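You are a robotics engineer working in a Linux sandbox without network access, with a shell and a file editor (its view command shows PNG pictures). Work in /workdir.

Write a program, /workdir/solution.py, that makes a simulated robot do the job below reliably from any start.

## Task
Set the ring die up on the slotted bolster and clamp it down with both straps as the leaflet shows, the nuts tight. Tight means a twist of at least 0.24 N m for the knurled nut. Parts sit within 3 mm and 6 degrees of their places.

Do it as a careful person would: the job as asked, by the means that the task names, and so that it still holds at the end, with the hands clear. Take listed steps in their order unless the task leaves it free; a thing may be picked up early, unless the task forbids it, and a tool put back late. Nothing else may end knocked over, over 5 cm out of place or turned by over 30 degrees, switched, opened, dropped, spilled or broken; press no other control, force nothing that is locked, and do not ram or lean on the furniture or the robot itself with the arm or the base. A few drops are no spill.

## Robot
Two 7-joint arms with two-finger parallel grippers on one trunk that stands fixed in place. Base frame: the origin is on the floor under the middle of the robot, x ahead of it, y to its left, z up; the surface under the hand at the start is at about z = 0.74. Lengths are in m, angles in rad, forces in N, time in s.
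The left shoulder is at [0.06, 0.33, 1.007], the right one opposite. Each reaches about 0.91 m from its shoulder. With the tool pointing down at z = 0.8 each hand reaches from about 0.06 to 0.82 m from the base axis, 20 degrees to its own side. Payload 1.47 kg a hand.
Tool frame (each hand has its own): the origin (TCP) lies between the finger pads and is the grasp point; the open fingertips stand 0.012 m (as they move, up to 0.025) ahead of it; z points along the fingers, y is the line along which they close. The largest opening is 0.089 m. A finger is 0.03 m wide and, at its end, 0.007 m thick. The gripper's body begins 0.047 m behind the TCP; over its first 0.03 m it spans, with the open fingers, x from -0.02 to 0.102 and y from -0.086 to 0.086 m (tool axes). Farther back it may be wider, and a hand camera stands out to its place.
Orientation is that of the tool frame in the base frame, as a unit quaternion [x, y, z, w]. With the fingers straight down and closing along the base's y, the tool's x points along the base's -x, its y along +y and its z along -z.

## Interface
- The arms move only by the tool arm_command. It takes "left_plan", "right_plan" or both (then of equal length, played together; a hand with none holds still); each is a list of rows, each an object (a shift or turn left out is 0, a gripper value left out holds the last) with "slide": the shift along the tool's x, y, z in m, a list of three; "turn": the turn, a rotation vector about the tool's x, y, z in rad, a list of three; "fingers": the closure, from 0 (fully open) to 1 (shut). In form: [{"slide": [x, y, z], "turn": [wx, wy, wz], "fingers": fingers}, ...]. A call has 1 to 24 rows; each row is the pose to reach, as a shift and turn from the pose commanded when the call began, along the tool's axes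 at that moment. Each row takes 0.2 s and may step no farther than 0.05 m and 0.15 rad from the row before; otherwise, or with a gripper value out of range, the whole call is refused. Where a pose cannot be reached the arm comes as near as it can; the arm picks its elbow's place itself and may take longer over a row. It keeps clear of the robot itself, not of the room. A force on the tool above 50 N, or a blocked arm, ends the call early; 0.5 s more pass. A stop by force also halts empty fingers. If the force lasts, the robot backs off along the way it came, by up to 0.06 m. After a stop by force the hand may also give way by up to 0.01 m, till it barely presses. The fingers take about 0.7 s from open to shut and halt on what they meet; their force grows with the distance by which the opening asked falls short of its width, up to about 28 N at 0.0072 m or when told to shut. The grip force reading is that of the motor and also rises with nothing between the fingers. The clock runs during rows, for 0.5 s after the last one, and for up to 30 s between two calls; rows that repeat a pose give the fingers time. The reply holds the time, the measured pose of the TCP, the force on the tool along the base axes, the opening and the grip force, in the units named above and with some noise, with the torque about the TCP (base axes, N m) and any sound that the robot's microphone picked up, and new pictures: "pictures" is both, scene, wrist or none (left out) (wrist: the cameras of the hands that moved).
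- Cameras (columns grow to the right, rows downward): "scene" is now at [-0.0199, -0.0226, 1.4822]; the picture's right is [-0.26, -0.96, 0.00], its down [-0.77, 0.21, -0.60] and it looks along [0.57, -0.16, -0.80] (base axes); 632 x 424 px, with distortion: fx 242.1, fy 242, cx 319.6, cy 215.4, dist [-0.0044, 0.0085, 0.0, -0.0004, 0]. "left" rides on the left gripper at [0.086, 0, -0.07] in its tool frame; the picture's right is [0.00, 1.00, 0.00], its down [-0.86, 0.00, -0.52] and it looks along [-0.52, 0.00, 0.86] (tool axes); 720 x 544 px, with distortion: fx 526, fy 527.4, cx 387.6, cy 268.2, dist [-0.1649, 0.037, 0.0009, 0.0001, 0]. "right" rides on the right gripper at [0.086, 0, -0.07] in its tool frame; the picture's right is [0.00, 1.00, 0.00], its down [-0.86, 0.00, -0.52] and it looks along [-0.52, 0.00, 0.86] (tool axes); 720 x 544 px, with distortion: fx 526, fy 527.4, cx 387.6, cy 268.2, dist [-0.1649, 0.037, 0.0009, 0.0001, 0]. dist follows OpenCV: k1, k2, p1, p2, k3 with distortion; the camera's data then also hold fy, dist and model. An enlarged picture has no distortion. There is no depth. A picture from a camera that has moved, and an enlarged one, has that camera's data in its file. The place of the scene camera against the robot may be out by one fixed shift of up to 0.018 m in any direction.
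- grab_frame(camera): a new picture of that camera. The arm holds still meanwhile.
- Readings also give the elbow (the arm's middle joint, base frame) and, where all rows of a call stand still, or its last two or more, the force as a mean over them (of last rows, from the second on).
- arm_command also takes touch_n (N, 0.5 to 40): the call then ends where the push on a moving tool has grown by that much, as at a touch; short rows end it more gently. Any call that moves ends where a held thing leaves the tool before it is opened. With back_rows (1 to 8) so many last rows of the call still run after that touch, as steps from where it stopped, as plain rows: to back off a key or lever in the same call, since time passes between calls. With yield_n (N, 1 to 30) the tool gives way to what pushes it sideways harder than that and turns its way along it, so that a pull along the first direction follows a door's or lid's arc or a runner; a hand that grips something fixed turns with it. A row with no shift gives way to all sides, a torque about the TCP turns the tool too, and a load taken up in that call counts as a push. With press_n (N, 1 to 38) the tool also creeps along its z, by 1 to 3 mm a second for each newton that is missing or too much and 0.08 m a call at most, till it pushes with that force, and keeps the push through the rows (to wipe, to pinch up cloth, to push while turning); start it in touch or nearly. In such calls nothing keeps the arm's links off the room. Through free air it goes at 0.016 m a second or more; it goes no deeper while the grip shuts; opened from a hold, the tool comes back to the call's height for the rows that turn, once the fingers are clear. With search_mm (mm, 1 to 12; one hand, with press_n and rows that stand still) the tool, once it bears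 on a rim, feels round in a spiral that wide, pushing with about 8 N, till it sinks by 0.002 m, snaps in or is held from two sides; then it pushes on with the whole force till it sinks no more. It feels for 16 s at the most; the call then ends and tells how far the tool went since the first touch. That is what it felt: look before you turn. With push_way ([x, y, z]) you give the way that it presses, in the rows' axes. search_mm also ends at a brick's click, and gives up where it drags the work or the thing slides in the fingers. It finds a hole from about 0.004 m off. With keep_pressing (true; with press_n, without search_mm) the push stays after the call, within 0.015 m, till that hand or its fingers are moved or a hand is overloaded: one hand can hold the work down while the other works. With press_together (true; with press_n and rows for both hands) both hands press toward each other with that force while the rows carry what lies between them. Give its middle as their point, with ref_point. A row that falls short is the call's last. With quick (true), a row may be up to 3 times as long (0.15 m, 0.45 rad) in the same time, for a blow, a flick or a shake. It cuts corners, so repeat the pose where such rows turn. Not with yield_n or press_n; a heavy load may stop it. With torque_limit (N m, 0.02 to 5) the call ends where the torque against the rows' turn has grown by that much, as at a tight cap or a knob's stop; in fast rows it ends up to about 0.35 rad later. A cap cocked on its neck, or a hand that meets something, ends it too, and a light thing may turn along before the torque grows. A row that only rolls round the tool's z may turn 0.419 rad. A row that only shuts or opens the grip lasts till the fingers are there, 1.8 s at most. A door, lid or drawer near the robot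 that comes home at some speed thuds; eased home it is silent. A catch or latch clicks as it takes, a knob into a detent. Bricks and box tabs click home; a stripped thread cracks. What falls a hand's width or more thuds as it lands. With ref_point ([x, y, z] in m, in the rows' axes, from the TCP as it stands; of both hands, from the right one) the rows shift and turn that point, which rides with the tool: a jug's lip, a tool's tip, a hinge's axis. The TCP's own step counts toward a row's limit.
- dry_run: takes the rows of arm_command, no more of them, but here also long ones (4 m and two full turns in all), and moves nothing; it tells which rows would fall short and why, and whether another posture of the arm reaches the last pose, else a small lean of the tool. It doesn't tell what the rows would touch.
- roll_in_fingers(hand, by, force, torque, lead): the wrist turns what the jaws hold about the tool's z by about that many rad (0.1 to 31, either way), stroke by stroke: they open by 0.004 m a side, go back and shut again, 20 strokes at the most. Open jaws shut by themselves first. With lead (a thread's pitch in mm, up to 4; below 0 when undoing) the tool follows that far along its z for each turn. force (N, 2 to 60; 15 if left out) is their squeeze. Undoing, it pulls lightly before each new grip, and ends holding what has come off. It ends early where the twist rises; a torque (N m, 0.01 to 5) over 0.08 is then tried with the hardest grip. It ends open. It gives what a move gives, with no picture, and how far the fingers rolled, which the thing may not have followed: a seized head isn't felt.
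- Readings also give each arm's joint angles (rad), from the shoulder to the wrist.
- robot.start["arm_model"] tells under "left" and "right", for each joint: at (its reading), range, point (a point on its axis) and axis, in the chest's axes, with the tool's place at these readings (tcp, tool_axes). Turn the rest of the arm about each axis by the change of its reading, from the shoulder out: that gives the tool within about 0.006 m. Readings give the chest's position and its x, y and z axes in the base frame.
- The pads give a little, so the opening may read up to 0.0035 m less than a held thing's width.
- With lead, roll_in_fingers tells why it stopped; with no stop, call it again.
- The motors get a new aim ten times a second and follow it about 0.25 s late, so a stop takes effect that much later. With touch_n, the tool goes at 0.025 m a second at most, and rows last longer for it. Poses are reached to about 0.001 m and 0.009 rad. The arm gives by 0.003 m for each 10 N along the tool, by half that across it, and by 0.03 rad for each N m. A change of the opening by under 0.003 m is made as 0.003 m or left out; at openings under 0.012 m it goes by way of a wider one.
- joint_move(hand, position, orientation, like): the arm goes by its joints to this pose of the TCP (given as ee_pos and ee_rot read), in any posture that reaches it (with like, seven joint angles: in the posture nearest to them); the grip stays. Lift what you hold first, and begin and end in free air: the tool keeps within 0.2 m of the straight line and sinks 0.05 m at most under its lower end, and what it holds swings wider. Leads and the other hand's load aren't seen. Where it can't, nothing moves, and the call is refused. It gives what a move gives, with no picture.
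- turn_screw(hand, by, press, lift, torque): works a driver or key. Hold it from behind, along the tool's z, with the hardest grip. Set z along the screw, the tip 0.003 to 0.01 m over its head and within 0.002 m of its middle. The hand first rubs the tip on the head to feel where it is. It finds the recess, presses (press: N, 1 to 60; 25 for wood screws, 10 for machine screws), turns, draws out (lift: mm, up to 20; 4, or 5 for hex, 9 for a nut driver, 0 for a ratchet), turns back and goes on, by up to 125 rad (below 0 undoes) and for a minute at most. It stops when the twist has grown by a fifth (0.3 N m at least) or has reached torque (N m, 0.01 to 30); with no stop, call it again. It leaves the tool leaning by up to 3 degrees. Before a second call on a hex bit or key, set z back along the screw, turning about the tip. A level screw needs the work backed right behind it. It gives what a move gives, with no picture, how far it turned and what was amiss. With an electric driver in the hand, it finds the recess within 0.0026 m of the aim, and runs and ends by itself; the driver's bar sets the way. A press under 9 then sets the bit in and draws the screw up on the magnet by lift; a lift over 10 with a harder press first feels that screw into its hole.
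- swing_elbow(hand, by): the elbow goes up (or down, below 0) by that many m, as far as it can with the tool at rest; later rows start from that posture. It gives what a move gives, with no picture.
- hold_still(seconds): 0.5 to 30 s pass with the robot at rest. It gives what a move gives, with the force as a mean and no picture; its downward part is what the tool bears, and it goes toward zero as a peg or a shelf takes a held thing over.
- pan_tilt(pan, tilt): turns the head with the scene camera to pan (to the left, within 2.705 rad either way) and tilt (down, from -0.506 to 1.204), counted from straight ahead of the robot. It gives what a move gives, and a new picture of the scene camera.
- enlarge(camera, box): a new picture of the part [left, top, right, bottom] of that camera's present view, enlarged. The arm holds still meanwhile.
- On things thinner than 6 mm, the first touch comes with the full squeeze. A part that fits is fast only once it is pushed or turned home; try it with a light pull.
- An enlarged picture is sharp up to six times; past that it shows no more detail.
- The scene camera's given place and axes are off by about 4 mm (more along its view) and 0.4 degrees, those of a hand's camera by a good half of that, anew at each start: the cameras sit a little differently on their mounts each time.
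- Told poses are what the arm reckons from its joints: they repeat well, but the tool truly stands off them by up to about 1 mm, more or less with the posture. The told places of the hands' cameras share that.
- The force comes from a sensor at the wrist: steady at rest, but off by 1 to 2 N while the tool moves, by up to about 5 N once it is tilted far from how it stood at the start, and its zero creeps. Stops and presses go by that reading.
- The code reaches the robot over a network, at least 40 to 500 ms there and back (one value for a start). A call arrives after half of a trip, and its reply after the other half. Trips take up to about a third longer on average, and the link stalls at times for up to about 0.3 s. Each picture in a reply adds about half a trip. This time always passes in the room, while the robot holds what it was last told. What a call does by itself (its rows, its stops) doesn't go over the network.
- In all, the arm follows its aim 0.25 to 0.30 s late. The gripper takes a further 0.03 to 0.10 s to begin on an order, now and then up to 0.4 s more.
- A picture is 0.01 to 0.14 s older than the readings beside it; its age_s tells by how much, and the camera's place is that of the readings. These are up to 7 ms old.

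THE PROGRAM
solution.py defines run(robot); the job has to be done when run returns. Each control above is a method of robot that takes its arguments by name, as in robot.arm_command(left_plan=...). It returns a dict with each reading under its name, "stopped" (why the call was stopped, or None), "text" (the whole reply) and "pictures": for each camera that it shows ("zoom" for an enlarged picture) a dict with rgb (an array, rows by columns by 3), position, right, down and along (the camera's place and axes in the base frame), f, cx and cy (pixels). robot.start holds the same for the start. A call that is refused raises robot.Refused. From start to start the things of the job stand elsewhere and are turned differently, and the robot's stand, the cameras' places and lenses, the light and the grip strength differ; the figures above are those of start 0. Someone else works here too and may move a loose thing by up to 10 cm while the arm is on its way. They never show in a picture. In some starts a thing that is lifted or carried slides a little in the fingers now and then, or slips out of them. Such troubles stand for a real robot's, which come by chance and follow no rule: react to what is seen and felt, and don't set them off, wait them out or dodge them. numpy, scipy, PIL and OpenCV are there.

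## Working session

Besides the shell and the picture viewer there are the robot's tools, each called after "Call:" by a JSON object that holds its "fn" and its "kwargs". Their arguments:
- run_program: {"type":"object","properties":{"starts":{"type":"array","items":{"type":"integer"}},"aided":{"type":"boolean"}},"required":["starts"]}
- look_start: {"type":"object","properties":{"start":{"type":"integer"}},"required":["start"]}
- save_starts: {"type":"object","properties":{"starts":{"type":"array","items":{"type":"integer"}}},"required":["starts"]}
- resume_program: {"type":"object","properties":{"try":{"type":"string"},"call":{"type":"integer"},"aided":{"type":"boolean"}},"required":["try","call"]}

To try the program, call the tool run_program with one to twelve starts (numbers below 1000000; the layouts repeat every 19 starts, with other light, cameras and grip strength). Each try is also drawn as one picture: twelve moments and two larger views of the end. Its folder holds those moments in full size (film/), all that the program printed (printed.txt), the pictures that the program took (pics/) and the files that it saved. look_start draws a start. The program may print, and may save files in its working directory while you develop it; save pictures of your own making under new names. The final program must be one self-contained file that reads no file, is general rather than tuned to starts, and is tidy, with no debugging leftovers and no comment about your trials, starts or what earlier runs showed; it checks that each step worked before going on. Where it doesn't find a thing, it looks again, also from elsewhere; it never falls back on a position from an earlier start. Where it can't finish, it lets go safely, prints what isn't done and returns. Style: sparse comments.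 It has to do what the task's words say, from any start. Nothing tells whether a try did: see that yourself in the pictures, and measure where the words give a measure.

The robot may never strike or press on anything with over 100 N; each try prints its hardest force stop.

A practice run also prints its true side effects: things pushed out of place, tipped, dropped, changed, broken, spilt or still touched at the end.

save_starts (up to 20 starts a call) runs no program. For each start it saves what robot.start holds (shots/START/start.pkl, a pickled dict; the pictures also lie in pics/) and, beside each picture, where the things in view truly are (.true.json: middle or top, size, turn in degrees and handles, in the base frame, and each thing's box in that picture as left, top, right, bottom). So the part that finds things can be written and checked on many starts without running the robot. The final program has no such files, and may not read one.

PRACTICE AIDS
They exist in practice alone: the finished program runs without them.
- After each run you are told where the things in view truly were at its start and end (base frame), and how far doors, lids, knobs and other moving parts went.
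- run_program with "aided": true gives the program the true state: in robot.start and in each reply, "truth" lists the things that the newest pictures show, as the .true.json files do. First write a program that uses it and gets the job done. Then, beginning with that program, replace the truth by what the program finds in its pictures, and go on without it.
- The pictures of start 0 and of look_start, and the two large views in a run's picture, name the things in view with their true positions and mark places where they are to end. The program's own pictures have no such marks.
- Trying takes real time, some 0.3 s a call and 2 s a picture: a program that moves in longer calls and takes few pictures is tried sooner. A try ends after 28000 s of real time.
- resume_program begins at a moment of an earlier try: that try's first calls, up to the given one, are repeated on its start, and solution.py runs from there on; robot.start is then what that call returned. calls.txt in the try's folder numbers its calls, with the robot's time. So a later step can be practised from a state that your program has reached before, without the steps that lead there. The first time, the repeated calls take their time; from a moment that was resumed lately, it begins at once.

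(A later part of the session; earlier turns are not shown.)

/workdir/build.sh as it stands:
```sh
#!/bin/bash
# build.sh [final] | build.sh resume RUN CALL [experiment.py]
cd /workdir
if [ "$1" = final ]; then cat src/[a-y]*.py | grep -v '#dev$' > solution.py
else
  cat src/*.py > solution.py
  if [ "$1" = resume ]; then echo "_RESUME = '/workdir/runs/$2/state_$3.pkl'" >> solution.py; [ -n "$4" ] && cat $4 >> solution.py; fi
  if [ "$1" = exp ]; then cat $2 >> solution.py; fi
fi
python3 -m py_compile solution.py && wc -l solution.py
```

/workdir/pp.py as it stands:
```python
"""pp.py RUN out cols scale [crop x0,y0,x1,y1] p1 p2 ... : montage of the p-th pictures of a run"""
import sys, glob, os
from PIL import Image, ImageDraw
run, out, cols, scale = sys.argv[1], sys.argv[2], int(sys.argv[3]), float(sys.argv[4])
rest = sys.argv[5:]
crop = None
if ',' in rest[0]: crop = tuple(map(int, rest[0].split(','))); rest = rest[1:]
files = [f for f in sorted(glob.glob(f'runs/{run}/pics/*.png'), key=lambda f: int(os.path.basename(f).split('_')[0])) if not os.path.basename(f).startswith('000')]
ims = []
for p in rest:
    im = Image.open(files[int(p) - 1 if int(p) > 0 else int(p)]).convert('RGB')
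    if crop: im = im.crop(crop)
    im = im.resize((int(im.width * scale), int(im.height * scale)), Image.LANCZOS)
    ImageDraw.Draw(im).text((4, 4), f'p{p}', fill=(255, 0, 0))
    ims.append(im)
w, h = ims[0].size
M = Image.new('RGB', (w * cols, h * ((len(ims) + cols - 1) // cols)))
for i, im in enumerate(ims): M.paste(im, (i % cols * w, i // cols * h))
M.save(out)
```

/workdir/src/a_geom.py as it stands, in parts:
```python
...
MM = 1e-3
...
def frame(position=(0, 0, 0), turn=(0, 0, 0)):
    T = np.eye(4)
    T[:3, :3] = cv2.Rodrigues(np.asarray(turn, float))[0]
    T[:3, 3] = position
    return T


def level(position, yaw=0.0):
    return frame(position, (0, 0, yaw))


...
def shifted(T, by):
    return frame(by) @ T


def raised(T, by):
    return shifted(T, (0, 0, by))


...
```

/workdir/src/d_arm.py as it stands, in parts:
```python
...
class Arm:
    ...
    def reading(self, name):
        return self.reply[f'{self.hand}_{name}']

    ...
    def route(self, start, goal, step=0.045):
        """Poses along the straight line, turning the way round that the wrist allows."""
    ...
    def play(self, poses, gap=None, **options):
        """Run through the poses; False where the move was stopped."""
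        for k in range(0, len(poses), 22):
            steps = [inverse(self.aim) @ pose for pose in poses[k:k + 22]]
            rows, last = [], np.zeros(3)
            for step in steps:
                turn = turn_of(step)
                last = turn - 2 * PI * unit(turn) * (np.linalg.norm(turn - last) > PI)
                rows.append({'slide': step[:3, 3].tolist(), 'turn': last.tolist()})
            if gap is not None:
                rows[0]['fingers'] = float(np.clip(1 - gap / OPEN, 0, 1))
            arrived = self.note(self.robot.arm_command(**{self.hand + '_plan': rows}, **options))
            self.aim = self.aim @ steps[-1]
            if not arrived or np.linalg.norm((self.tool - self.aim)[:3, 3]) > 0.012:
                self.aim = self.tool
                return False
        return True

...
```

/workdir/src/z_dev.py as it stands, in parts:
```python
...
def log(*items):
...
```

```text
start 12: the program ran to its end; ended at 601 s after 280 calls; force stops 0; side effects: none; picture: runs/020_start12/film.png
truly, at the start (base frame, m): die holder middle [0.48, -0.393, 0.749], turned -21.0 degrees; ring die middle [0.371, -0.223, 0.754], turned -67.0 degrees; tee bolt middle [0.631, 0.07, 0.776], turned 26.0 degrees; heel block middle [0.392, 0.027, 0.75], turned -62.0 degrees; clamp strap middle [0.448, 0.11, 0.746], turned -74.0 degrees; thick washer middle [0.68, 0.15, 0.744], turned 55.0 degrees; tee bolt middle [0.396, -0.13, 0.776], turned 157.0 degrees; heel block middle [0.403, -0.314, 0.75], turned -5.0 degrees; clamp strap middle [0.625, -0.271, 0.746], turned 75.0 degrees; thick washer middle [0.588, -0.184, 0.744], turned -20.0 degrees; knurled nut middle [0.542, -0.308, 0.749], turned -12.0 degrees; slotted bolster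 middle [0.489, -0.11, 0.76], turned -90.0 degrees; tag carton middle [0.478, 0.27, 0.749], turned 0.0 degrees; clip carton middle [0.368, 0.27, 0.749], turned 0.0 degrees; leaflet middle [0.804, -0.154, 0.873], turned -96.0 degrees
truly, at the end (base frame, m): die holder middle [0.498, -0.11, 0.777], turned 90.0 degrees; ring die middle [0.499, -0.11, 0.782], turned -91.0 degrees; heel block middle [0.498, -0.215, 0.775], turned -90.0 degrees; clamp strap middle [0.498, -0.181, 0.792], turned -90.0 degrees; thick washer middle [0.498, -0.038, 0.802], turned 26.0 degrees; tee bolt middle [0.498, -0.038, 0.785], turned 177.0 degrees; heel block middle [0.498, -0.004, 0.775], turned 90.0 degrees; clamp strap middle [0.498, -0.038, 0.792], turned 90.0 degrees; brown mailer front wall middle [0.321, 0.54, 0.741], turned to 0.0 degrees (shut 90.0, open 0.0); brown mailer right front ear middle [0.322, 0.419, 0.741], turned to -0.0 degrees (shut 90.0, open 0.0); brown mailer middle [0.411, 0.54, 0.741], turned -90.0 degrees; brown mailer left front ear middle [0.322, 0.661, 0.741], turned to -0.0 degrees (shut 90.0, open 0.0); brown mailer right outer wall middle [0.411, 0.41, 0.741], turned to -0.0 degrees (shut 90.0, open 0.0); brown mailer right inner wall middle [0.411, 0.341, 0.741], turned to 0.0 degrees (shut 90.0, open 0.0); brown mailer left outer wall middle [0.411, 0.67, 0.741], turned to -0.0 degrees (shut 90.0, open 0.0); clip carton middle [0.368, 0.27, 0.749], turned 0.0 degrees
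truly, parts that move: brown mailer front wall turns from 90 (shut) to 0 (open) degrees: 0 at the start, 0 to 0 on the way, 0 at the end; brown mailer right front ear turns from 90 (shut) to 0 (open) degrees: -0 at the start, -0 to -0 on the way, -0 at the end; brown mailer left front ear turns from 90 (shut) to 0 (open) degrees: -0 at the start, -0 to -0 on the way, -0 at the end; brown mailer right outer wall turns from 90 (shut) to 0 (open) degrees: -0 at the start, -0 to -0 on the way, -0 at the end; brown mailer right inner wall turns from 90 (shut) to 0 (open) degrees: 0 at the start, 0 to 0 on the way, 0 at the end; brown mailer right lid wing turns from 90 (shut) to 0 (open) degrees: 0 at the start, 0 to 0 on the way, 0 at the end; brown mailer right back ear turns from 90 (shut) to 0 (open) degrees: 0 at the start, 0 to 0 on the way, 0 at the end; brown mailer left outer wall turns from 90 (shut) to 0 (open) degrees: -0 at the start, -0 to -0 on the way, -0 at the end
280 p59 DONE

start 13: the program ran to its end; ended at 695 s after 326 calls; force stops 0; side effects: none; picture: runs/020_start13/film.png
truly, at the start (base frame, m): die holder middle [0.454, -0.399, 0.749], turned 88.0 degrees; ring die middle [0.377, 0.04, 0.754], turned 29.0 degrees; tee bolt middle [0.526, 0.02, 0.776], turned 18.0 degrees; heel block middle [0.576, 0.007, 0.75], turned -95.0 degrees; clamp strap middle [0.38, 0.106, 0.746], turned 11.0 degrees; thick washer middle [0.521, 0.067, 0.744], turned -45.0 degrees; tee bolt middle [0.515, -0.515, 0.776], turned 111.0 degrees; heel block middle [0.376, -0.253, 0.75], turned -41.0 degrees; clamp strap middle [0.304, -0.558, 0.746], turned -107.0 degrees; thick washer middle [0.385, -0.185, 0.744], turned 118.0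 degrees; knurled nut middle [0.348, -0.019, 0.749], turned 121.0 degrees; knurled nut middle [0.33, -0.339, 0.749], turned -170.0 degrees; slotted bolster middle [0.489, -0.21, 0.76], turned -90.0 degrees; clip carton middle [0.368, 0.17, 0.749], turned 0.0 degrees; tag carton middle [0.478, 0.17, 0.749], turned 0.0 degrees
truly, at the end (base frame, m): die holder middle [0.498, -0.21, 0.777], turned 90.0 degrees; ring die middle [0.498, -0.21, 0.782], turned -54.0 degrees; tee bolt middle [0.498, -0.282, 0.785], turned -3.0 degrees; heel block middle [0.499, -0.316, 0.775], turned -90.0 degrees; clamp strap middle [0.499, -0.137, 0.792], turned -90.0 degrees; thick washer middle [0.498, -0.138, 0.802], turned -115.0 degrees; heel block middle [0.499, -0.103, 0.775], turned -90.0 degrees; clamp strap middle [0.498, -0.282, 0.792], turned -90.0 degrees; thick washer middle [0.499, -0.282, 0.802], turned 143.0 degrees; knurled nut middle [0.498, -0.138, 0.815], turned 30.0 degrees; knurled nut middle [0.498, -0.282, 0.815], turned -156.0 degrees; brown mailer front wall middle [0.321, 0.44, 0.741], turned to 0.0 degrees (shut 90.0, open 0.0); brown mailer left front ear middle [0.322, 0.561, 0.741], turned to -0.0 degrees (shut 90.0, open 0.0); brown mailer middle [0.412, 0.44, 0.741], turned -90.0 degrees; brown mailer left outer wall middle [0.412, 0.57, 0.741], turned to -0.0 degrees (shut 90.0, open 0.0); brown mailer left wall top middle [0.412, 0.605, 0.741], turned to 0.0 degrees (shut 90.0, open 0.0)
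truly, parts that move: brown mailer front wall turns from 90 (shut) to 0 (open) degrees: 0 at the start, 0 to 0 on the way, 0 at the end; brown mailer left front ear turns from 90 (shut) to 0 (open) degrees: -0 at the start, -0 to -0 on the way, -0 at the end; brown mailer left outer wall turns from 90 (shut) to 0 (open) degrees: -0 at the start, -0 to -0 on the way, -0 at the end; brown mailer right inner wall turns from 90 (shut) to 0 (open) degrees: 0 at the start, 0 to 0 on the way, 0 at the end; brown mailer right wall top turns from 90 (shut) to 0 (open) degrees: 0 at the start, 0 to 0 on the way, 0 at the end; brown mailer right outer wall turns from 90 (shut) to 0 (open) degrees: -0 at the start, -0 to -0 on the way, -0 at the end; brown mailer left wall top turns from 90 (shut) to 0 (open) degrees: 0 at the start, 0 to 0 on the way, 0 at the end; brown mailer right back ear turns from 90 (shut) to 0 (open) degrees: 0 at the start, 0 to 0 on the way, 0 at the end
326 p66 DONE

start 14: the program ran to its end; ended at 871 s after 413 calls; force stops 0; side effects: none; picture: runs/020_start14/film.png
truly, at the start (base frame, m): die holder middle [0.4, -0.157, 0.749], turned -90.0 degrees; ring die middle [0.468, -0.28, 0.754], turned 10.0 degrees; tee bolt middle [0.665, -0.046, 0.776], turned 67.0 degrees; heel block middle [0.711, 0.056, 0.75], turned 36.0 degrees; clamp strap middle [0.56, 0.186, 0.746], turned 109.0 degrees; thick washer middle [0.523, 0.077, 0.744], turned 156.0 degrees; tee bolt middle [0.391, -0.264, 0.776], turned 104.0 degrees; heel block middle [0.673, -0.323, 0.75], turned -155.0 degrees; clamp strap middle [0.424, -0.362, 0.746], turned -132.0 degrees; thick washer middle [0.333, -0.056, 0.744], turned 83.0 degrees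; knurled nut middle [0.6, 0.079, 0.749], turned 66.0 degrees; knurled nut middle [0.394, -0.033, 0.749], turned 108.0 degrees; clip carton middle [0.418, 0.27, 0.749], turned 0.0 degrees; slotted bolster middle [0.539, -0.11, 0.76], turned -90.0 degrees; tag carton middle [0.528, 0.27, 0.749], turned 0.0 degrees; brown mailer right inner wall middle [0.461, 0.341, 0.741], turned to 0.0 degrees (shut 90.0, open 0.0)
truly, at the end (base frame, m): die holder middle [0.548, -0.11, 0.777], turned -90.0 degrees; ring die middle [0.548, -0.111, 0.782], turned 15.0 degrees; tee bolt middle [0.548, -0.182, 0.785], turned 87.0 degrees; heel block middle [0.548, -0.003, 0.775], turned 90.0 degrees; clamp strap middle [0.547, -0.036, 0.792], turned 90.0 degrees; thick washer middle [0.547, -0.182, 0.802], turned 173.0 degrees; tee bolt middle [0.547, -0.038, 0.785], turned 87.0 degrees; heel block middle [0.549, -0.216, 0.775], turned -90.0 degrees; clamp strap middle [0.547, -0.184, 0.792], turned -90.0 degrees; thick washer middle [0.547, -0.037, 0.802], turned 67.0 degrees; knurled nut middle [0.547, -0.038, 0.815], turned 27.0 degrees; knurled nut middle [0.548, -0.182, 0.815], turned -24.0 degrees; brown mailer front wall middle [0.371, 0.54, 0.741], turned to 0.0 degrees (shut 90.0, open 0.0); brown mailer right front ear middle [0.372, 0.419, 0.741], turned to -0.0 degrees (shut 90.0, open 0.0); brown mailer left front ear middle [0.372, 0.661, 0.741], turned to -0.0 degrees (shut 90.0, open 0.0); brown mailer middle [0.461, 0.54, 0.741], turned -90.0 degrees
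truly, parts that move: brown mailer right inner wall turns from 90 (shut) to 0 (open) degrees: 0 at the start, 0 to 0 on the way, 0 at the end; brown mailer front wall turns from 90 (shut) to 0 (open) degrees: 0 at the start, 0 to 0 on the way, 0 at the end; brown mailer right front ear turns from 90 (shut) to 0 (open) degrees: -0 at the start, -0 to -0 on the way, -0 at the end; brown mailer left front ear turns from 90 (shut) to 0 (open) degrees: -0 at the start, -0 to -0 on the way, -0 at the end; brown mailer right wall top turns from 90 (shut) to 0 (open) degrees: 0 at the start, 0 to 0 on the way, 0 at the end
413 p85 DONE

start 15: the program ran to its end; ended at 589 s after 261 calls; force stops 0; side effects: none; picture: runs/020_start15/film.png
truly, at the start (base frame, m): die holder middle [0.354, -0.317, 0.749], turned 95.0 degrees; ring die middle [0.348, -0.148, 0.754], turned 91.0 degrees; tee bolt middle [0.401, -0.048, 0.776], turned 119.0 degrees; heel block middle [0.545, 0.059, 0.75], turned -138.0 degrees; clamp strap middle [0.296, 0.103, 0.746], turned -107.0 degrees; tee bolt middle [0.609, 0.024, 0.776], turned 94.0 degrees; heel block middle [0.281, -0.401, 0.75], turned 1.0 degrees; clamp strap middle [0.408, -0.435, 0.746], turned -107.0 degrees; thick washer middle [0.505, -0.333, 0.744], turned 155.0 degrees; knurled nut middle [0.478, 0.159, 0.749], turned -152.0 degrees; knurled nut middle [0.526, -0.48, 0.749], turned 36.0 degrees; slotted bolster middle [0.489, -0.11, 0.76], turned -90.0 degrees; leaflet middle [0.788, -0.032, 0.873], turned -89.0 degrees; tag carton middle [0.478, 0.27, 0.749], turned 0.0 degrees; clip carton middle [0.368, 0.27, 0.749], turned 0.0 degrees
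truly, at the end (base frame, m): die holder middle [0.498, -0.11, 0.777], turned 90.0 degrees; tee bolt middle [0.498, -0.038, 0.785], turned 87.0 degrees; heel block middle [0.498, -0.003, 0.775], turned -90.0 degrees; clamp strap middle [0.498, -0.037, 0.792], turned -90.0 degrees; tee bolt middle [0.497, -0.182, 0.785], turned 87.0 degrees; clamp strap middle [0.498, -0.183, 0.792], turned -90.0 degrees; thick washer middle [0.498, -0.038, 0.802], turned -160.0 degrees; knurled nut middle [0.498, -0.038, 0.815], turned 172.0 degrees; brown mailer front wall middle [0.321, 0.54, 0.741], turned to 0.0 degrees (shut 90.0, open 0.0); brown mailer right front ear middle [0.322, 0.419, 0.741], turned to -0.0 degrees (shut 90.0, open 0.0); brown mailer middle [0.412, 0.54, 0.741], turned -90.0 degrees; brown mailer left front ear middle [0.322, 0.661, 0.741], turned to -0.0 degrees (shut 90.0, open 0.0); brown mailer right outer wall middle [0.412, 0.41, 0.741], turned to -0.0 degrees (shut 90.0, open 0.0); brown mailer right inner wall middle [0.412, 0.341, 0.741], turned to 0.0 degrees (shut 90.0, open 0.0); brown mailer left outer wall middle [0.412, 0.67, 0.741], turned to -0.0 degrees (shut 90.0, open 0.0); clip carton middle [0.368, 0.27, 0.749], turned 0.0 degrees
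truly, parts that move: brown mailer front wall turns from 90 (shut) to 0 (open) degrees: 0 at the start, 0 to 0 on the way, 0 at the end; brown mailer right front ear turns from 90 (shut) to 0 (open) degrees: -0 at the start, -0 to -0 on the way, -0 at the end; brown mailer left front ear turns from 90 (shut) to 0 (open) degrees: -0 at the start, -0 to -0 on the way, -0 at the end; brown mailer right outer wall turns from 90 (shut) to 0 (open) degrees: -0 at the start, -0 to -0 on the way, -0 at the end; brown mailer right inner wall turns from 90 (shut) to 0 (open) degrees: 0 at the start, 0 to 0 on the way, 0 at the end; brown mailer right wall top turns from 90 (shut) to 0 (open) degrees: 0 at the start, 0 to 0 on the way, 0 at the end; brown mailer right back ear turns from 90 (shut) to 0 (open) degrees: 0 at the start, 0 to 0 on the way, 0 at the end; brown mailer right lid wing turns from 90 (shut) to 0 (open) degrees: 0 at the start, 0 to 0 on the way, 0 at the end
261 p54 DONE

start 18: the program ran to its end; ended at 214 s after 88 calls; force stops 0; side effects: none; picture: runs/020_start18/film.png
truly, at the start (base frame, m): die holder middle [0.551, 0.094, 0.749], turned 15.0 degrees; ring die middle [0.746, -0.29, 0.754], turned 100.0 degrees; tee bolt middle [0.522, 0.168, 0.776], turned -12.0 degrees; heel block middle [0.446, -0.012, 0.75], turned 117.0 degrees; clamp strap middle [0.684, 0.129, 0.746], turned 122.0 degrees; thick washer middle [0.448, 0.099, 0.744], turned 159.0 degrees; tee bolt middle [0.815, -0.322, 0.776], turned -113.0 degrees; heel block middle [0.511, -0.324, 0.75], turned 85.0 degrees; clamp strap middle [0.479, -0.428, 0.746], turned 110.0 degrees; thick washer middle [0.43, -0.201, 0.744], turned 41.0 degrees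; knurled nut middle [0.395, 0.095, 0.749], turned -108.0 degrees; knurled nut middle [0.62, -0.304, 0.749], turned 146.0 degrees; slotted bolster middle [0.589, -0.11, 0.76], turned -90.0 degrees; clip carton middle [0.468, 0.27, 0.749], turned 0.0 degrees; tag carton middle [0.578, 0.27, 0.749], turned 0.0 degrees
truly, at the end (base frame, m): die holder middle [0.551, 0.094, 0.749], turned 15.0 degrees; ring die middle [0.746, -0.29, 0.754], turned 100.0 degrees; tee bolt middle [0.565, 0.218, 0.748], turned -96.0 degrees; heel block middle [0.446, -0.012, 0.75], turned 117.0 degrees; clamp strap middle [0.684, 0.129, 0.746], turned 122.0 degrees; thick washer middle [0.448, 0.099, 0.744], turned 159.0 degrees; tee bolt middle [0.598, -0.181, 0.784], turned -90.0 degrees; heel block middle [0.511, -0.324, 0.75], turned 85.0 degrees; clamp strap middle [0.479, -0.428, 0.746], turned 110.0 degrees; thick washer middle [0.43, -0.201, 0.744], turned 41.0 degrees; knurled nut middle [0.395, 0.095, 0.749], turned -108.0 degrees; knurled nut middle [0.62, -0.304, 0.749], turned 146.0 degrees; slotted bolster middle [0.589, -0.11, 0.76], turned -90.0 degrees; leaflet middle [0.848, 0.012, 0.873], turned -86.0 degrees; brown mailer front wall middle [0.421, 0.54, 0.741], turned to 0.0 degrees (shut 90.0, open 0.0); brown mailer right front ear middle [0.422, 0.419, 0.741], turned to -0.0 degrees (shut 90.0, open 0.0)
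truly, parts that move: brown mailer front wall turns from 90 (shut) to 0 (open) degrees: 0 at the start, 0 to 0 on the way, 0 at the end; brown mailer right front ear turns from 90 (shut) to 0 (open) degrees: -0 at the start, -0 to -0 on the way, -0 at the end; brown mailer left front ear turns from 90 (shut) to 0 (open) degrees: -0 at the start, -0 to -0 on the way, -0 at the end; brown mailer right inner wall turns from 90 (shut) to 0 (open) degrees: 0 at the start, 0 to 0 on the way, 0 at the end; brown mailer right wall top turns from 90 (shut) to 0 (open) degrees: 0 at the start, 0 to 0 on the way, 0 at the end
Not done: the bolt has fallen over
```

```bash
cd /workdir
for s in 2 6 7 8 9 10 11 12 13 14 15 18; do echo "== $s"; grep -h 'TROUBLE\|relay\|lost\|found\|rub\|real\|cal left' runs/020_start$s/log.txt | cut -c1-100; done
```

```text
== 2
21 p7 lost bolt [ 375.7 -375.7  740.2]
21 p7 found bolt [ 377.9 -379.8  740.2] 1.00 0.90
21 p7 TROUBLE the bolt is not where it was
39 p12 relay bolt left 6.00
43 p13 cal left 0.81 [-0.1 -0.6 -2.4] [-2.9 -0.8  0.4]
124 p32 TROUBLE the heel did not go in
173 p46 relay strap right 6.00
233 p64 TROUBLE the right arm stopped in row 9 (right hand): the held thing left the tool; the comma
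233 p64 lost nut [503.6  12.7 830.6]
236 p65 found nut [484.1  75.9 740.2] 1.00 0.88
347 p72 real time 1510.90 cpu 22.71
== 6
88 p26 relay heel left 6.00
92 p27 cal left 0.79 [-0.8 -0.7 -4.1] [ 1.4 -1.4  3.8]
275 p59 real time 1170.15 cpu 20.90
== 7
87 p21 TROUBLE the die did not go in
95 p23 lost die [ 546.3 -191.5  740.1]
95 p23 found die [ 541.3 -196.2  740.1] 1.00 0.65
121 p32 found heel [243.7  23.3 740.1] 1.00 0.74
306 p64 real time 1309.83 cpu 23.88
== 8
120 p35 TROUBLE the strap is not between the fingers
123 p36 lost strap [425.9 -67.7 740.3]
123 p36 found strap [ 393.5 -124.5  740.3] 1.00 0.74
268 p56 real time 1141.59 cpu 19.95
== 9
36 p11 lost bolt [ 534.2 -315.2  740.2]
36 p11 found bolt [ 535.3 -321.   740.2] 1.00 0.88
36 p11 TROUBLE the bolt is not where it was
67 p20 relay die right 6.00
106 p32 relay heel left 6.00
111 p33 cal left 0.76 [-1.4 -0.7  4.2] [-0.8 -0.4 -5.3]
117 p35 TROUBLE the heel is not held as planned
122 p36 relay heel left 6.00
125 p37 lost heel [706.5 148.6 740.2]
125 p37 found heel [707.5 152.8 740.2] 1.00 0.83
125 p37 TROUBLE the heel is not where it was
129 p38 relay heel left 6.00
165 p49 TROUBLE the strap has moved in the fingers
208 p61 TROUBLE the right arm stopped in row 8 (right hand): the held thing left the tool; the comma
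208 p61 lost washer [ 547.6 -244.5  841.9]
211 p62 found washer [ 502.3 -298.   740.2] 1.00 0.89
285 p74 relay nut right 6.00
287 p75 lost nut [641.3 135.3 740.2]
287 p75 found nut [642.4 143.1 740.2] 1.00 0.90
287 p75 TROUBLE the nut is not where it was
290 p76 relay nut left 6.00
356 p84 real time 1396.99 cpu 25.68
== 10
21 p7 lost bolt [ 308.6 -106.8  740. ]
21 p7 found bolt [ 312.2 -107.   740. ] 1.00 0.76
21 p7 TROUBLE the bolt is not where it was
39 p12 relay bolt left 6.00
43 p13 cal left 0.83 [1.5 2.4 0.1] [-4.  -2.1  0.2]
83 p20 TROUBLE the bolt did not go in
144 p33 TROUBLE the die did not go in
177 p38 TROUBLE the die did not go in
185 p40 lost die [593.6 -96.6 740. ]
185 p40 found die [ 581.6 -103.9  740. ] 1.00 0.65
210 p43 TROUBLE the die did not go in
218 p45 lost die [594.6 -96.2 740. ]
218 p45 found die [ 586.1 -100.4  740. ] 1.00 0.64
243 p48 TROUBLE the die did not go in
251 p50 lost die [595.  -95.4 740. ]
251 p50 found die [ 589.3 -100.3  740. ] 1.00 0.65
299 p65 TROUBLE the strap has moved in the fingers
321 p71 relay strap right 6.00
490 p95 real time 1957.50 cpu 26.53
== 11
144 p42 real time 487.83 cpu 16.96
== 12
143 p42 relay washer left 6.00
147 p43 cal left 0.66 [-2.3  0.9 -1.2] [-2.2 -1.4 -5. ]
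280 p59 real time 1133.68 cpu 19.37
== 13
87 p21 TROUBLE the die did not go in
95 p23 lost die [ 593.9 -209.9  740.8]
95 p23 found die [ 589.9 -215.   740.8] 1.00 0.65
114 p26  rub [ 0.4  0.3 12.5] [ 0.1  0.  -0.6]
115 p26 TROUBLE the die did not go in
123 p28 lost die [ 596.7 -211.2  740.8]
123 p28 found die [ 593.8 -230.3  740.8] 1.00 0.61
221 p57 TROUBLE the nut is not between the fingers
224 p58 lost nut [348.5 -17.9 740.8]
224 p58 found nut [283.  -50.6 740.8] 1.00 0.85
326 p66 real time 1300.11 cpu 22.15
== 14
59 p13 TROUBLE the bolt did not go in
120 p26 TROUBLE the die did not go in
155 p32 TROUBLE the die did not go in
189 p42 relay heel left 6.00
193 p43 cal left 0.77 [ 0.7 -0.1  4.9] [-1.4 -1.  -1.7]
217 p50 TROUBLE the heel has moved in the fingers
253 p60 relay strap right 6.00
413 p85 real time 1548.71 cpu 23.40
== 15
261 p54 real time 1106.68 cpu 18.67
== 18
47 p18 TROUBLE the right arm stopped in row 4 (right hand): the held thing left the tool; the comman
47 p18 lost bolt [526.5  89.2 792.2]
59 p22 found bolt [557.4 181.6 752.4] -0.09 0.54
59 p22 relay bolt right 6.00
88 p30 real time 292.37 cpu 30.55
```

```bash
cd /workdir && awk '$1>=118 && $1<=186' runs/020_start10/log.txt | cut -c1-120 | awk '!/ down/ || NR%3==0 || prev!~/ down/ {print} {prev=$0}'; echo; awk '$1>=60 && $1<=84' runs/020_start10/log.txt | cut -c1-120 | awk '!/ down/ || NR%3==0 || prev!~/ down/ {print} {prev=$0}'; echo;  awk '$1>=103 && $1<=135' runs/020_start2/log.txt | cut -c1-120 | awk '!/ down/ || NR%4==0 || prev!~/ down/ {print} {prev=$0}'
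```

```text
119 p30  sits holder [-0.1  0.3] 0.31 0.80
121 p31 see die [0.5 0.4 0. ] 0.76
125 p32 hold die room 6.00 gap 29.20 27.70 [-0.8 -0.  45. ] seen [-0.1  0.  -0. ] [-0. -0. -0.] 0.68
127 p33  carry [-0.1 -0.1  0. ] [-0. -0. -0.] 0.66 29.20
127 p33  guide [ 0.2  9.3 28. ] 0.93
129 p33  down [ 0.3  0.1 15.7] [0.3 0.2] [0. 0.] [ 0.3  0.2 -0.9] 29.20
132 p33  down [-0.2 -0.1 15.8] [-0.2 -0.1] [-0.4 -0.1] [0.5 0.1 0.1] 28.80
135 p33  down [-0.2 -0.3 16.9] [-0.3 -0. ] [-0.5 -0.4] [ 0.  -0.2  0.3] 28.80
138 p33  down [-0.3  0.7 15. ] [ 0.5 -0.6] [ 0.4 -0. ] [0.  0.3 0.9] 28.80
141 p33  down [ 1.1 -0.5 16.5] [0.2 1.2] [ 0.9 -0.6] [0.  0.3 0.6] 28.80
144 p33  down [ 0.3 -0.4 16.2] [-0.2  0.5] [ 0.4 -0.6] [-0.2  0.4  0.4] 28.80
144 p33 TROUBLE the die did not go in
149 p34 put down [0.1 0.2 0.7]
152 p35 see die [-1.6 -2.2  0. ] 0.69
154 p36 see die [-0.1 -0.4  0. ] 0.80
158 p37 hold die room 6.00 gap 29.90 27.50 [ 0.4 -0.1 44.9] seen [-0.  -0.2  0. ] [ 0. -0.  0.] 0.64
160 p38  carry [-1.   0.1 -0. ] [-0. -0.  0.] 0.69 29.90
160 p38  guide [ 0.2  8.7 28. ] 0.91
162 p38  down [ 0.4  0.8 15.8] [ 0.7 -0.5] [0. 0.] [ 1.   1.9 -1.5] 29.90
163 p38  down [ 0.3 -0.9 17.9] [-0.2  0.9] [-0.2 -0.4] [-0.2  0.1  0.9] 29.90
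166 p38  down [-0.1 -0.1 16.9] [-0.2  0. ] [ 0.1 -0.4] [-0.2  0.6  0.7] 29.90
169 p38  down [ 1.7 -0.2 16.8] [1.4 1. ] [ 0.8 -0.2] [-0.2  1.   0.5] 29.90
172 p38  down [ 1.3 -0.2 16.9] [1.  0.8] [ 0.7 -0.2] [-0.1  0.6  0.7] 29.90
175 p38  down [ 0.4  1.  16.1] [ 0.8 -0.7] [-0.2  0.8] [0.4 0.9 0.1] 29.90
177 p38 TROUBLE the die did not go in
182 p39 put down [-0.3 -0.4  2.7]
185 p40 see die [-3.6 -0.3  0. ] 0.24
185 p40 lost die [593.6 -96.6 740. ]
185 p40 found die [ 581.6 -103.9  740. ] 1.00 0.65

60 p18 see bolt [ 1.  -0.4  0. ] 0.80
64 p19 hold bolt room 6.00 gap 9.70 27.60 [ 0.4 -0.  69.5] seen [0.  0.3 0. ] [ 0.  0. -4.] 0.78
66 p20  carry [0.4 0.1 0. ] [ -0.    0.  -82.3] 0.78 9.70
68 p20  down [ 0.5 -0.1 19.6] [-0.1  0.5] [0. 0.] [0.2 0.1 0.4] 9.70
70 p20  down [-0.8  0.3 20.1] [ 0.3 -0.8] [-0.7  0.4] [-0.2 -0.5  0.7] 9.70
73 p20  down [-0.3 -0.2 19.5] [-0.2 -0.3] [-0.4  0.5] [0.3 0.1 0.2] 9.70
76 p20  down [-0.4  1.7 20.2] [ 1.7 -0.4] [-0.3  0.8] [0.  0.2 0.2] 9.70
79 p20  down [ 0.3  0.4 19.6] [0.4 0.3] [0.5 0.7] [ 0.3 -0.3  0.6] 9.70
82 p20  down [-0.2 -2.1 20.3] [-2.1 -0.2] [ 0.  -1.1] [-0.1  0.   0.4] 9.70
83 p20 TROUBLE the bolt did not go in

105 p31 hold heel room 6.00 gap 36.00 27.80 [ 0.6 -0.  31.9] seen [0.4 0.4 0. ] [-0.   0.   0.4] 0.82
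107 p32  carry [1.1 0.1 0. ] [-0.  -0.   0.5] 0.67 36.00
109 p32  down [0.2 0.  2.4] [-0.  -0.2] [0. 0.] [ 0.4 -0.2  0. ] 36.00
110 p32  down [-0.7  0.2  5. ] [-0.2  0.7] [-0.5 -0.1] [ 0.4 -0.3 -1.2] 36.00
114 p32  down [-0.1 -0.1  2.5] [0.1 0.1] [0.1 0.3] [-0.1 -0.4 -0.2] 36.00
118 p32  down [0.8 0.3 2.4] [-0.3 -0.8] [0.7 0. ] [-0.3 -0.3 -0.2] 36.00
122 p32  down [0.5 0.3 2.5] [-0.3 -0.5] [-0.   0.6] [ 0.1 -0.1  0.5] 36.00
124 p32 TROUBLE the heel did not go in
129 p33 put down [-0.2  0.7  2.3]
132 p34 see heel [0.7 0.3 0. ] 0.86
134 p35 see heel [-0.4 -0.2  0. ] 0.81
```

```bash
cd /workdir && cat > /tmp/exp_die.py <<'EOF'
def _run(robot):
    arm = Arm(robot, 'right')
    def tr():
        arm.play([arm.aim], pictures='wrist')
        o = [o for o in arm.reply['truth'] if o['name'] == 'ring die'][0]
        return str((o['centre'], o['tilt']))
    top = arm.aim.copy()
    rim = 0.8316
    def at(dx, dy, d): return shifted(top, (dx * MM, dy * MM, rim - d * MM - top[2, 3]))
    def state(): return np.array([*(arm.tool - top)[:2, 3], rim - arm.tool[2, 3]]) * 1e3
    for dx, dy in [(-2.5, 0), (-2, 0), (-1.5, 0), (-1, 0), (-0.5, 0), (0, 0), (0.5, 0), (1, 0), (1.5, 0), (-0.7, -1.5), (-0.7, -0.7), (-0.7, 0.7), (-0.7, 1.5), (-0.7, 2.2)]:
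        arm.play([at(dx, dy, -4)] * 2 + [at(dx, dy, -2), at(dx, dy, -1)])
        for d in (0.5, 1.3, 2.1, 2.9, 3.7, 4.5, 5.3):
            arm.play([at(dx, dy, d)] * 2)
            if arm.reading('mean force')[2] > 0.6: break
        log('probe', dx, dy, d, state(), arm.reading('mean force'))
        arm.play([raised(arm.aim, 3 * MM), raised(arm.aim, 6 * MM)])
    log(tr())
    for dx, dy in [(0.3, 0), (1.0, -0.5), (-2, 0), (-0.7, 2)]:
        arm.play([at(dx, dy, -4)] * 2 + [at(dx, dy, -2), at(dx, dy, -1), at(dx, dy, 1), at(dx, dy, 2), at(dx, dy, 3)])
        log('start', dx, dy, state(), arm.reading('force'))
        for k, a in enumerate((0.4, -0.4, 0.4, 0)):
            start = arm.aim
            end = at(dx, dy, 3.5 + 0.5 * k) @ level((0, 0, 0), a)
            arm.play(arm.route(start, end, 0.03) + [end] * 2)
            log(' twist', state(), arm.reading('mean force'))
        log(tr())
        arm.play([raised(arm.aim, 3 * MM), raised(arm.aim, 6 * MM), raised(arm.aim, 9 * MM)])
EOF
./build.sh exp /tmp/exp_die.py
```

```text
1429 solution.py
```

Call:
{"fn": "resume_program", "kwargs": {"try": "runs/018_start4", "call": 71, "aided": true}}

```text
start 4: the program ran to its end; ended at 156 s after 2 calls; force stops 0; side effects: cl ring is still touched; picture: runs/021_start4/film.png
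truly, at the start (base frame, m): die holder middle [0.381, -0.125, 0.749], turned 71.0 degrees; ring die middle [0.434, -0.383, 0.754], turned -140.0 degrees; tee bolt middle [0.355, 0.063, 0.776], turned -65.0 degrees; heel block middle [0.445, 0.052, 0.75], turned 101.0 degrees; clamp strap middle [0.565, 0.023, 0.746], turned -26.0 degrees; thick washer middle [0.433, -0.034, 0.744], turned 75.0 degrees; tee bolt middle [0.653, -0.25, 0.776], turned -74.0 degrees; heel block middle [0.442, -0.283, 0.75], turned -14.0 degrees; clamp strap middle [0.574, -0.394, 0.746], turned 122.0 degrees; thick washer middle [0.543, -0.494, 0.744], turned -121.0 degrees; knurled nut middle [0.697, -0.181, 0.749], turned 172.0 degrees; clip carton middle [0.418, 0.17, 0.749], turned 0.0 degrees; tag carton middle [0.528, 0.17, 0.749], turned 0.0 degrees; slotted bolster middle [0.539, -0.21, 0.76], turned -90.0 degrees; brown mailer right inner wall middle [0.461, 0.241, 0.741], turned to 0.0 degrees (shut 90.0, open 0.0); brown mailer right wall top middle [0.461, 0.275, 0.741], turned to 0.0 degrees (shut 90.0, open 0.0)
truly, at the end (base frame, m): die holder middle [0.548, -0.21, 0.777], turned 90.0 degrees; ring die middle [0.546, -0.211, 0.8], turned -152.0 degrees; heel block middle [0.445, 0.052, 0.75], turned 101.0 degrees; clamp strap middle [0.565, 0.023, 0.746], turned -26.0 degrees; tee bolt middle [0.548, -0.137, 0.784], turned -90.0 degrees; heel block middle [0.442, -0.283, 0.75], turned -14.0 degrees; clamp strap middle [0.574, -0.394, 0.746], turned 122.0 degrees; knurled nut middle [0.697, -0.181, 0.749], turned 172.0 degrees; slotted bolster middle [0.539, -0.21, 0.76], turned -90.0 degrees; leaflet middle [0.853, -0.166, 0.873], turned -89.0 degrees; brown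 mailer front wall middle [0.371, 0.44, 0.741], turned to 0.0 degrees (shut 90.0, open 0.0); brown mailer left front ear middle [0.372, 0.561, 0.741], turned to -0.0 degrees (shut 90.0, open 0.0); tag carton middle [0.528, 0.17, 0.749], turned 0.0 degrees; brown mailer right front ear middle [0.372, 0.319, 0.741], turned to -0.0 degrees (shut 90.0, open 0.0); brown mailer middle [0.461, 0.44, 0.741], turned -90.0 degrees; brown mailer left outer wall middle [0.461, 0.57, 0.741], turned to -0.0 degrees (shut 90.0, open 0.0)
truly, parts that move: brown mailer right inner wall turns from 90 (shut) to 0 (open) degrees: 0 at the start, 0 to 0 on the way, 0 at the end; brown mailer right wall top turns from 90 (shut) to 0 (open) degrees: 0 at the start, 0 to 0 on the way, 0 at the end; brown mailer front wall turns from 90 (shut) to 0 (open) degrees: 0 at the start, 0 to 0 on the way, 0 at the end; brown mailer left front ear turns from 90 (shut) to 0 (open) degrees: -0 at the start, -0 to -0 on the way, -0 at the end; brown mailer right front ear turns from 90 (shut) to 0 (open) degrees: -0 at the start, -0 to -0 on the way, -0 at the end; brown mailer left outer wall turns from 90 (shut) to 0 (open) degrees: -0 at the start, -0 to -0 on the way, -0 at the end
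Traceback (most recent call last):
  File "solution.py", line 1397, in run
    _run(r)
    ~~~~^^^
  File "solution.py", line 1416, in _run
    if arm.reading('mean force')[2] > 0.6: break
       ~~~~~~~~~~~^^^^^^^^^^^^^^
  File "solution.py", line 766, in reading
    return self.reply[f'{self.hand}_{name}']
           ~~~~~~~~~~^^^^^^^^^^^^^^^^^^^^^^^
KeyError: 'right_mean force'
```

```bash
cd /workdir && cut -c1-150 runs/021_start4/log.txt
```

```text
2 p0 CRASH Traceback (most recent call last):
  File "solution.py", line 1397, in run
    _run(r)
    ~~~~^^^
  File "solution.py", line 1416, in _run
    if arm.reading('mean force')[2] > 0.6: break
       ~~~~~~~~~~~^^^^^^^^^^^^^^
  File "solution.py", line 766, in reading
    return self.reply[f'{self.hand}_{name}']
           ~~~~~~~~~~^^^^^^^^^^^^^^^^^^^^^^^
KeyError: 'right_mean force'

2 p0 real time 3.29 cpu 0.37
```

```bash
cd /workdir && sed -i "s/mean force/force/g" /tmp/exp_die.py && python3 - <<'EOF'
p='src/d_arm.py'
s=open(p).read()
s=s.replace("""            self.aim = self.aim @ steps[-1]
""","""            self.aim = self.aim @ frame(rows[-1]['slide'], rows[-1]['turn'])
""")
open(p,'w').write(s)
EOF
./build.sh exp /tmp/exp_die.py
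```

```text
1429 solution.py
```

Call:
{"fn": "resume_program", "kwargs": {"try": "runs/018_start4", "call": 71, "aided": true}}

```text
start 4: the program ran to its end; ended at 309 s after 120 calls; force stops 0; side effects: cl ring is still touched; picture: runs/022_start4/film.png
truly, at the start (base frame, m): die holder middle [0.381, -0.125, 0.749], turned 71.0 degrees; ring die middle [0.434, -0.383, 0.754], turned -140.0 degrees; tee bolt middle [0.355, 0.063, 0.776], turned -65.0 degrees; heel block middle [0.445, 0.052, 0.75], turned 101.0 degrees; clamp strap middle [0.565, 0.023, 0.746], turned -26.0 degrees; thick washer middle [0.433, -0.034, 0.744], turned 75.0 degrees; tee bolt middle [0.653, -0.25, 0.776], turned -74.0 degrees; heel block middle [0.442, -0.283, 0.75], turned -14.0 degrees; clamp strap middle [0.574, -0.394, 0.746], turned 122.0 degrees; thick washer middle [0.543, -0.494, 0.744], turned -121.0 degrees; knurled nut middle [0.697, -0.181, 0.749], turned 172.0 degrees; clip carton middle [0.418, 0.17, 0.749], turned 0.0 degrees; tag carton middle [0.528, 0.17, 0.749], turned 0.0 degrees; slotted bolster middle [0.539, -0.21, 0.76], turned -90.0 degrees; brown mailer right inner wall middle [0.461, 0.241, 0.741], turned to 0.0 degrees (shut 90.0, open 0.0); brown mailer right wall top middle [0.461, 0.275, 0.741], turned to 0.0 degrees (shut 90.0, open 0.0)
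truly, at the end (base frame, m): die holder middle [0.548, -0.21, 0.777], turned 90.0 degrees; ring die middle [0.547, -0.209, 0.805], turned -154.0 degrees; heel block middle [0.445, 0.052, 0.75], turned 101.0 degrees; clamp strap middle [0.565, 0.023, 0.746], turned -26.0 degrees; tee bolt middle [0.548, -0.137, 0.784], turned -90.0 degrees; heel block middle [0.442, -0.283, 0.75], turned -14.0 degrees; clamp strap middle [0.574, -0.394, 0.746], turned 122.0 degrees; knurled nut middle [0.697, -0.181, 0.749], turned 172.0 degrees; slotted bolster middle [0.539, -0.21, 0.76], turned -90.0 degrees; leaflet middle [0.853, -0.166, 0.873], turned -89.0 degrees; brown mailer front wall middle [0.371, 0.44, 0.741], turned to 0.0 degrees (shut 90.0, open 0.0); brown mailer left front ear middle [0.372, 0.561, 0.741], turned to -0.0 degrees (shut 90.0, open 0.0); tag carton middle [0.528, 0.17, 0.749], turned 0.0 degrees; brown mailer right front ear middle [0.372, 0.319, 0.741], turned to -0.0 degrees (shut 90.0, open 0.0); brown mailer middle [0.461, 0.44, 0.741], turned -90.0 degrees; brown mailer left outer wall middle [0.461, 0.57, 0.741], turned to -0.0 degrees (shut 90.0, open 0.0)
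truly, parts that move: brown mailer right inner wall turns from 90 (shut) to 0 (open) degrees: 0 at the start, 0 to 0 on the way, 0 at the end; brown mailer right wall top turns from 90 (shut) to 0 (open) degrees: 0 at the start, 0 to 0 on the way, 0 at the end; brown mailer front wall turns from 90 (shut) to 0 (open) degrees: 0 at the start, 0 to 0 on the way, 0 at the end; brown mailer left front ear turns from 90 (shut) to 0 (open) degrees: -0 at the start, -0 to -0 on the way, -0 at the end; brown mailer right front ear turns from 90 (shut) to 0 (open) degrees: -0 at the start, -0 to -0 on the way, -0 at the end; brown mailer left outer wall turns from 90 (shut) to 0 (open) degrees: -0 at the start, -0 to -0 on the way, -0 at the end
```

```bash
cd /workdir && cut -c1-150 runs/022_start4/log.txt
```

```text
4 p0 probe -2.50 0 2.10 [-1.8  0.2  0.2] [-0.7 -0.2  2.9]
9 p0 probe -2 0 2.10 [-2.  -0.2  0.3] [-0.8 -0.1  2.9]
16 p0 probe -1.50 0 3.70 [-1.   0.4  1.7] [-0.5  0.   2.7]
23 p0 probe -1 0 3.70 [-0.6  0.3  1.7] [-0.6  0.1  2.7]
30 p0 probe -0.50 0 3.70 [-0.3  0.9  1.8] [-0.5 -0.1  2.7]
37 p0 probe 0 0 3.70 [0.5 0.3 1.8] [-0.7  0.1  2.5]
44 p0 probe 0.50 0 3.70 [ 1.1 -0.1  1.6] [-0.9 -0.3  3.1]
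50 p0 probe 1 0 2.90 [1.5 0.2 1.3] [-0.5  0.   1.7]
57 p0 probe 1.50 0 3.70 [2.  0.5 1.5] [-1.  -0.1  2.9]
62 p0 probe -0.70 -1.50 2.10 [-0.5 -0.4  0.5] [-0.5  0.3  2.3]
67 p0 probe -0.70 -0.70 2.10 [ 0.2 -0.6  0.3] [-0.5 -0.1  2.2]
76 p0 probe -0.70 0.70 5.30 [-0.1  1.1  4.3] [ 0.   0.1 -0.8]
83 p0 probe -0.70 1.50 3.70 [0.1 2.1 1.2] [-0.9 -0.4  3.2]
90 p0 probe -0.70 2.20 3.70 [-0.4  3.3  1.5] [-1.1 -0.5  3.1]
92 p1 ([0.548, -0.208, 0.803], 1)
93 p1 start 0.30 0 [0.8 0.5 1.6] [-0.1 -0.2  1.9]
94 p1  twist [0.2 0.6 2.4] [-0.2 -0.1  0.5]
95 p1  twist [0.  0.7 3.8] [-2.5  0.2 -0.8]
96 p1  twist [0.1 0.5 3.7] [-0.5  0.5 -0.5]
97 p1  twist [0.1 0.6 5.2] [-2.6  0.7 -0.9]
98 p2 ([0.549, -0.21, 0.795], 1)
100 p2 start 1.00 -0.50 [1.3 0.3 1.8] [ 0.1 -0.1  0.1]
101 p2  twist [1.  0.2 2.2] [-0.4  0.7  0.6]
102 p2  twist [0.1 0.4 3.8] [-3.3  0.3 -0.7]
103 p2  twist [0.6 0.4 4. ] [-1.7  0.8 -0.3]
104 p2  twist [0.9 0.9 4.7] [-2.9  0.9 -0.8]
105 p3 ([0.549, -0.21, 0.796], 1)
107 p3 start -2 0 [-1.9  0.5  0.4] [-1.3 -0.1  4.5]
108 p3  twist [-1.3  0.5  1.5] [-0.4 -0.7  3.3]
109 p3  twist [-1.2  0.9  1.5] [1.4 1.5 4.5]
110 p3  twist [-1.1  0.5  2.1] [ 0.8 -0.5  4.6]
111 p3  twist [-0.8  1.8  1.8] [1.5 1.3 4.1]
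112 p4 ([0.546, -0.211, 0.799], 15)
114 p4 start -0.70 2 [-0.2  2.5  2. ] [-0.2  0.2  0.3]
115 p4  twist [-0.7  3.   2.3] [-0.1 -0.1  0.4]
116 p4  twist [-0.2  2.5  2.9] [1.3 0.5 0.9]
117 p4  twist [0.  2.1 2.7] [ 2.  -1.1  2.6]
118 p4  twist [0.2 3.  3.5] [0.9 0.8 3. ]
119 p5 ([0.547, -0.209, 0.798], 11)
120 p5 real time 208.11 cpu 0.98
```

```bash
cd /workdir
for s in 2 9 10 14; do grep -h ' carry' runs/020_start$s/log.txt | awk -v s=$s '{print s": "$0}' | python3 -c "
import sys,re
for l in sys.stdin:
    v=[float(x) for x in re.findall(r'-?\d+\.\d*',l)]
    if abs(v[0])>0.8 or abs(v[1])>0.8 or abs(v[5])>20 or v[6]<0.5: print(l.strip())
"; done; python3 pp.py 020_start9 dbg/a1.png 2 0.9 200,230,580,544 48 49;  python3 pp.py 020_start10 dbg/a2.png 4 0.9 200,230,580,544 19 20 64 65; python3 pp.py 020_start14 dbg/a3.png 4 0.9 200,230,580,544 12 13 49 50; python3 pp.py 020_start2 dbg/a4.png 2 0.9 200,230,580,544 31 32; python3 -c "
from PIL import Image
a=[Image.open(f'/workdir/dbg/a{i}.png') for i in (1,4,2,3)]
M=Image.new('RGB',(a[2].width,a[0].height*3))
M.paste(a[0],(0,0));M.paste(a[1],(a[0].width,0));M.paste(a[2],(0,a[0].height));M.paste(a[3],(0,2*a[0].height));M.save('/workdir/dbg/a.png')"
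```

```text
2: 107 p32  carry [1.1 0.1 0. ] [-0.  -0.   0.5] 0.67 36.00
2: 140 p37  carry [-0.4 -1.1  0. ] [-0.  -0.   0.1] 0.80 36.00
9: 165 p49  carry [ 1.3 -0.4  0. ] [-0.  -0.  -0.6] 0.44 30.10
10: 66 p20  carry [0.4 0.1 0. ] [ -0.    0.  -82.3] 0.78 9.70
10: 160 p38  carry [-1.   0.1 -0. ] [-0. -0.  0.] 0.69 29.90
10: 299 p65  carry [ 1.2 -0.2 -0. ] [-0.   0.  -0.6] 0.33 29.90
14: 42 p13  carry [ 0.3 -0.6  0. ] [-0.  -0.  89.6] 0.76 9.50
14: 217 p50  carry [ 0.9 -0.9  0. ] [0.  0.  0.3] 0.65 36.00
14: 233 p55  carry [ 0.2 -0.9 -0. ] [-0.  -0.  -0.4] 0.74 36.00
```

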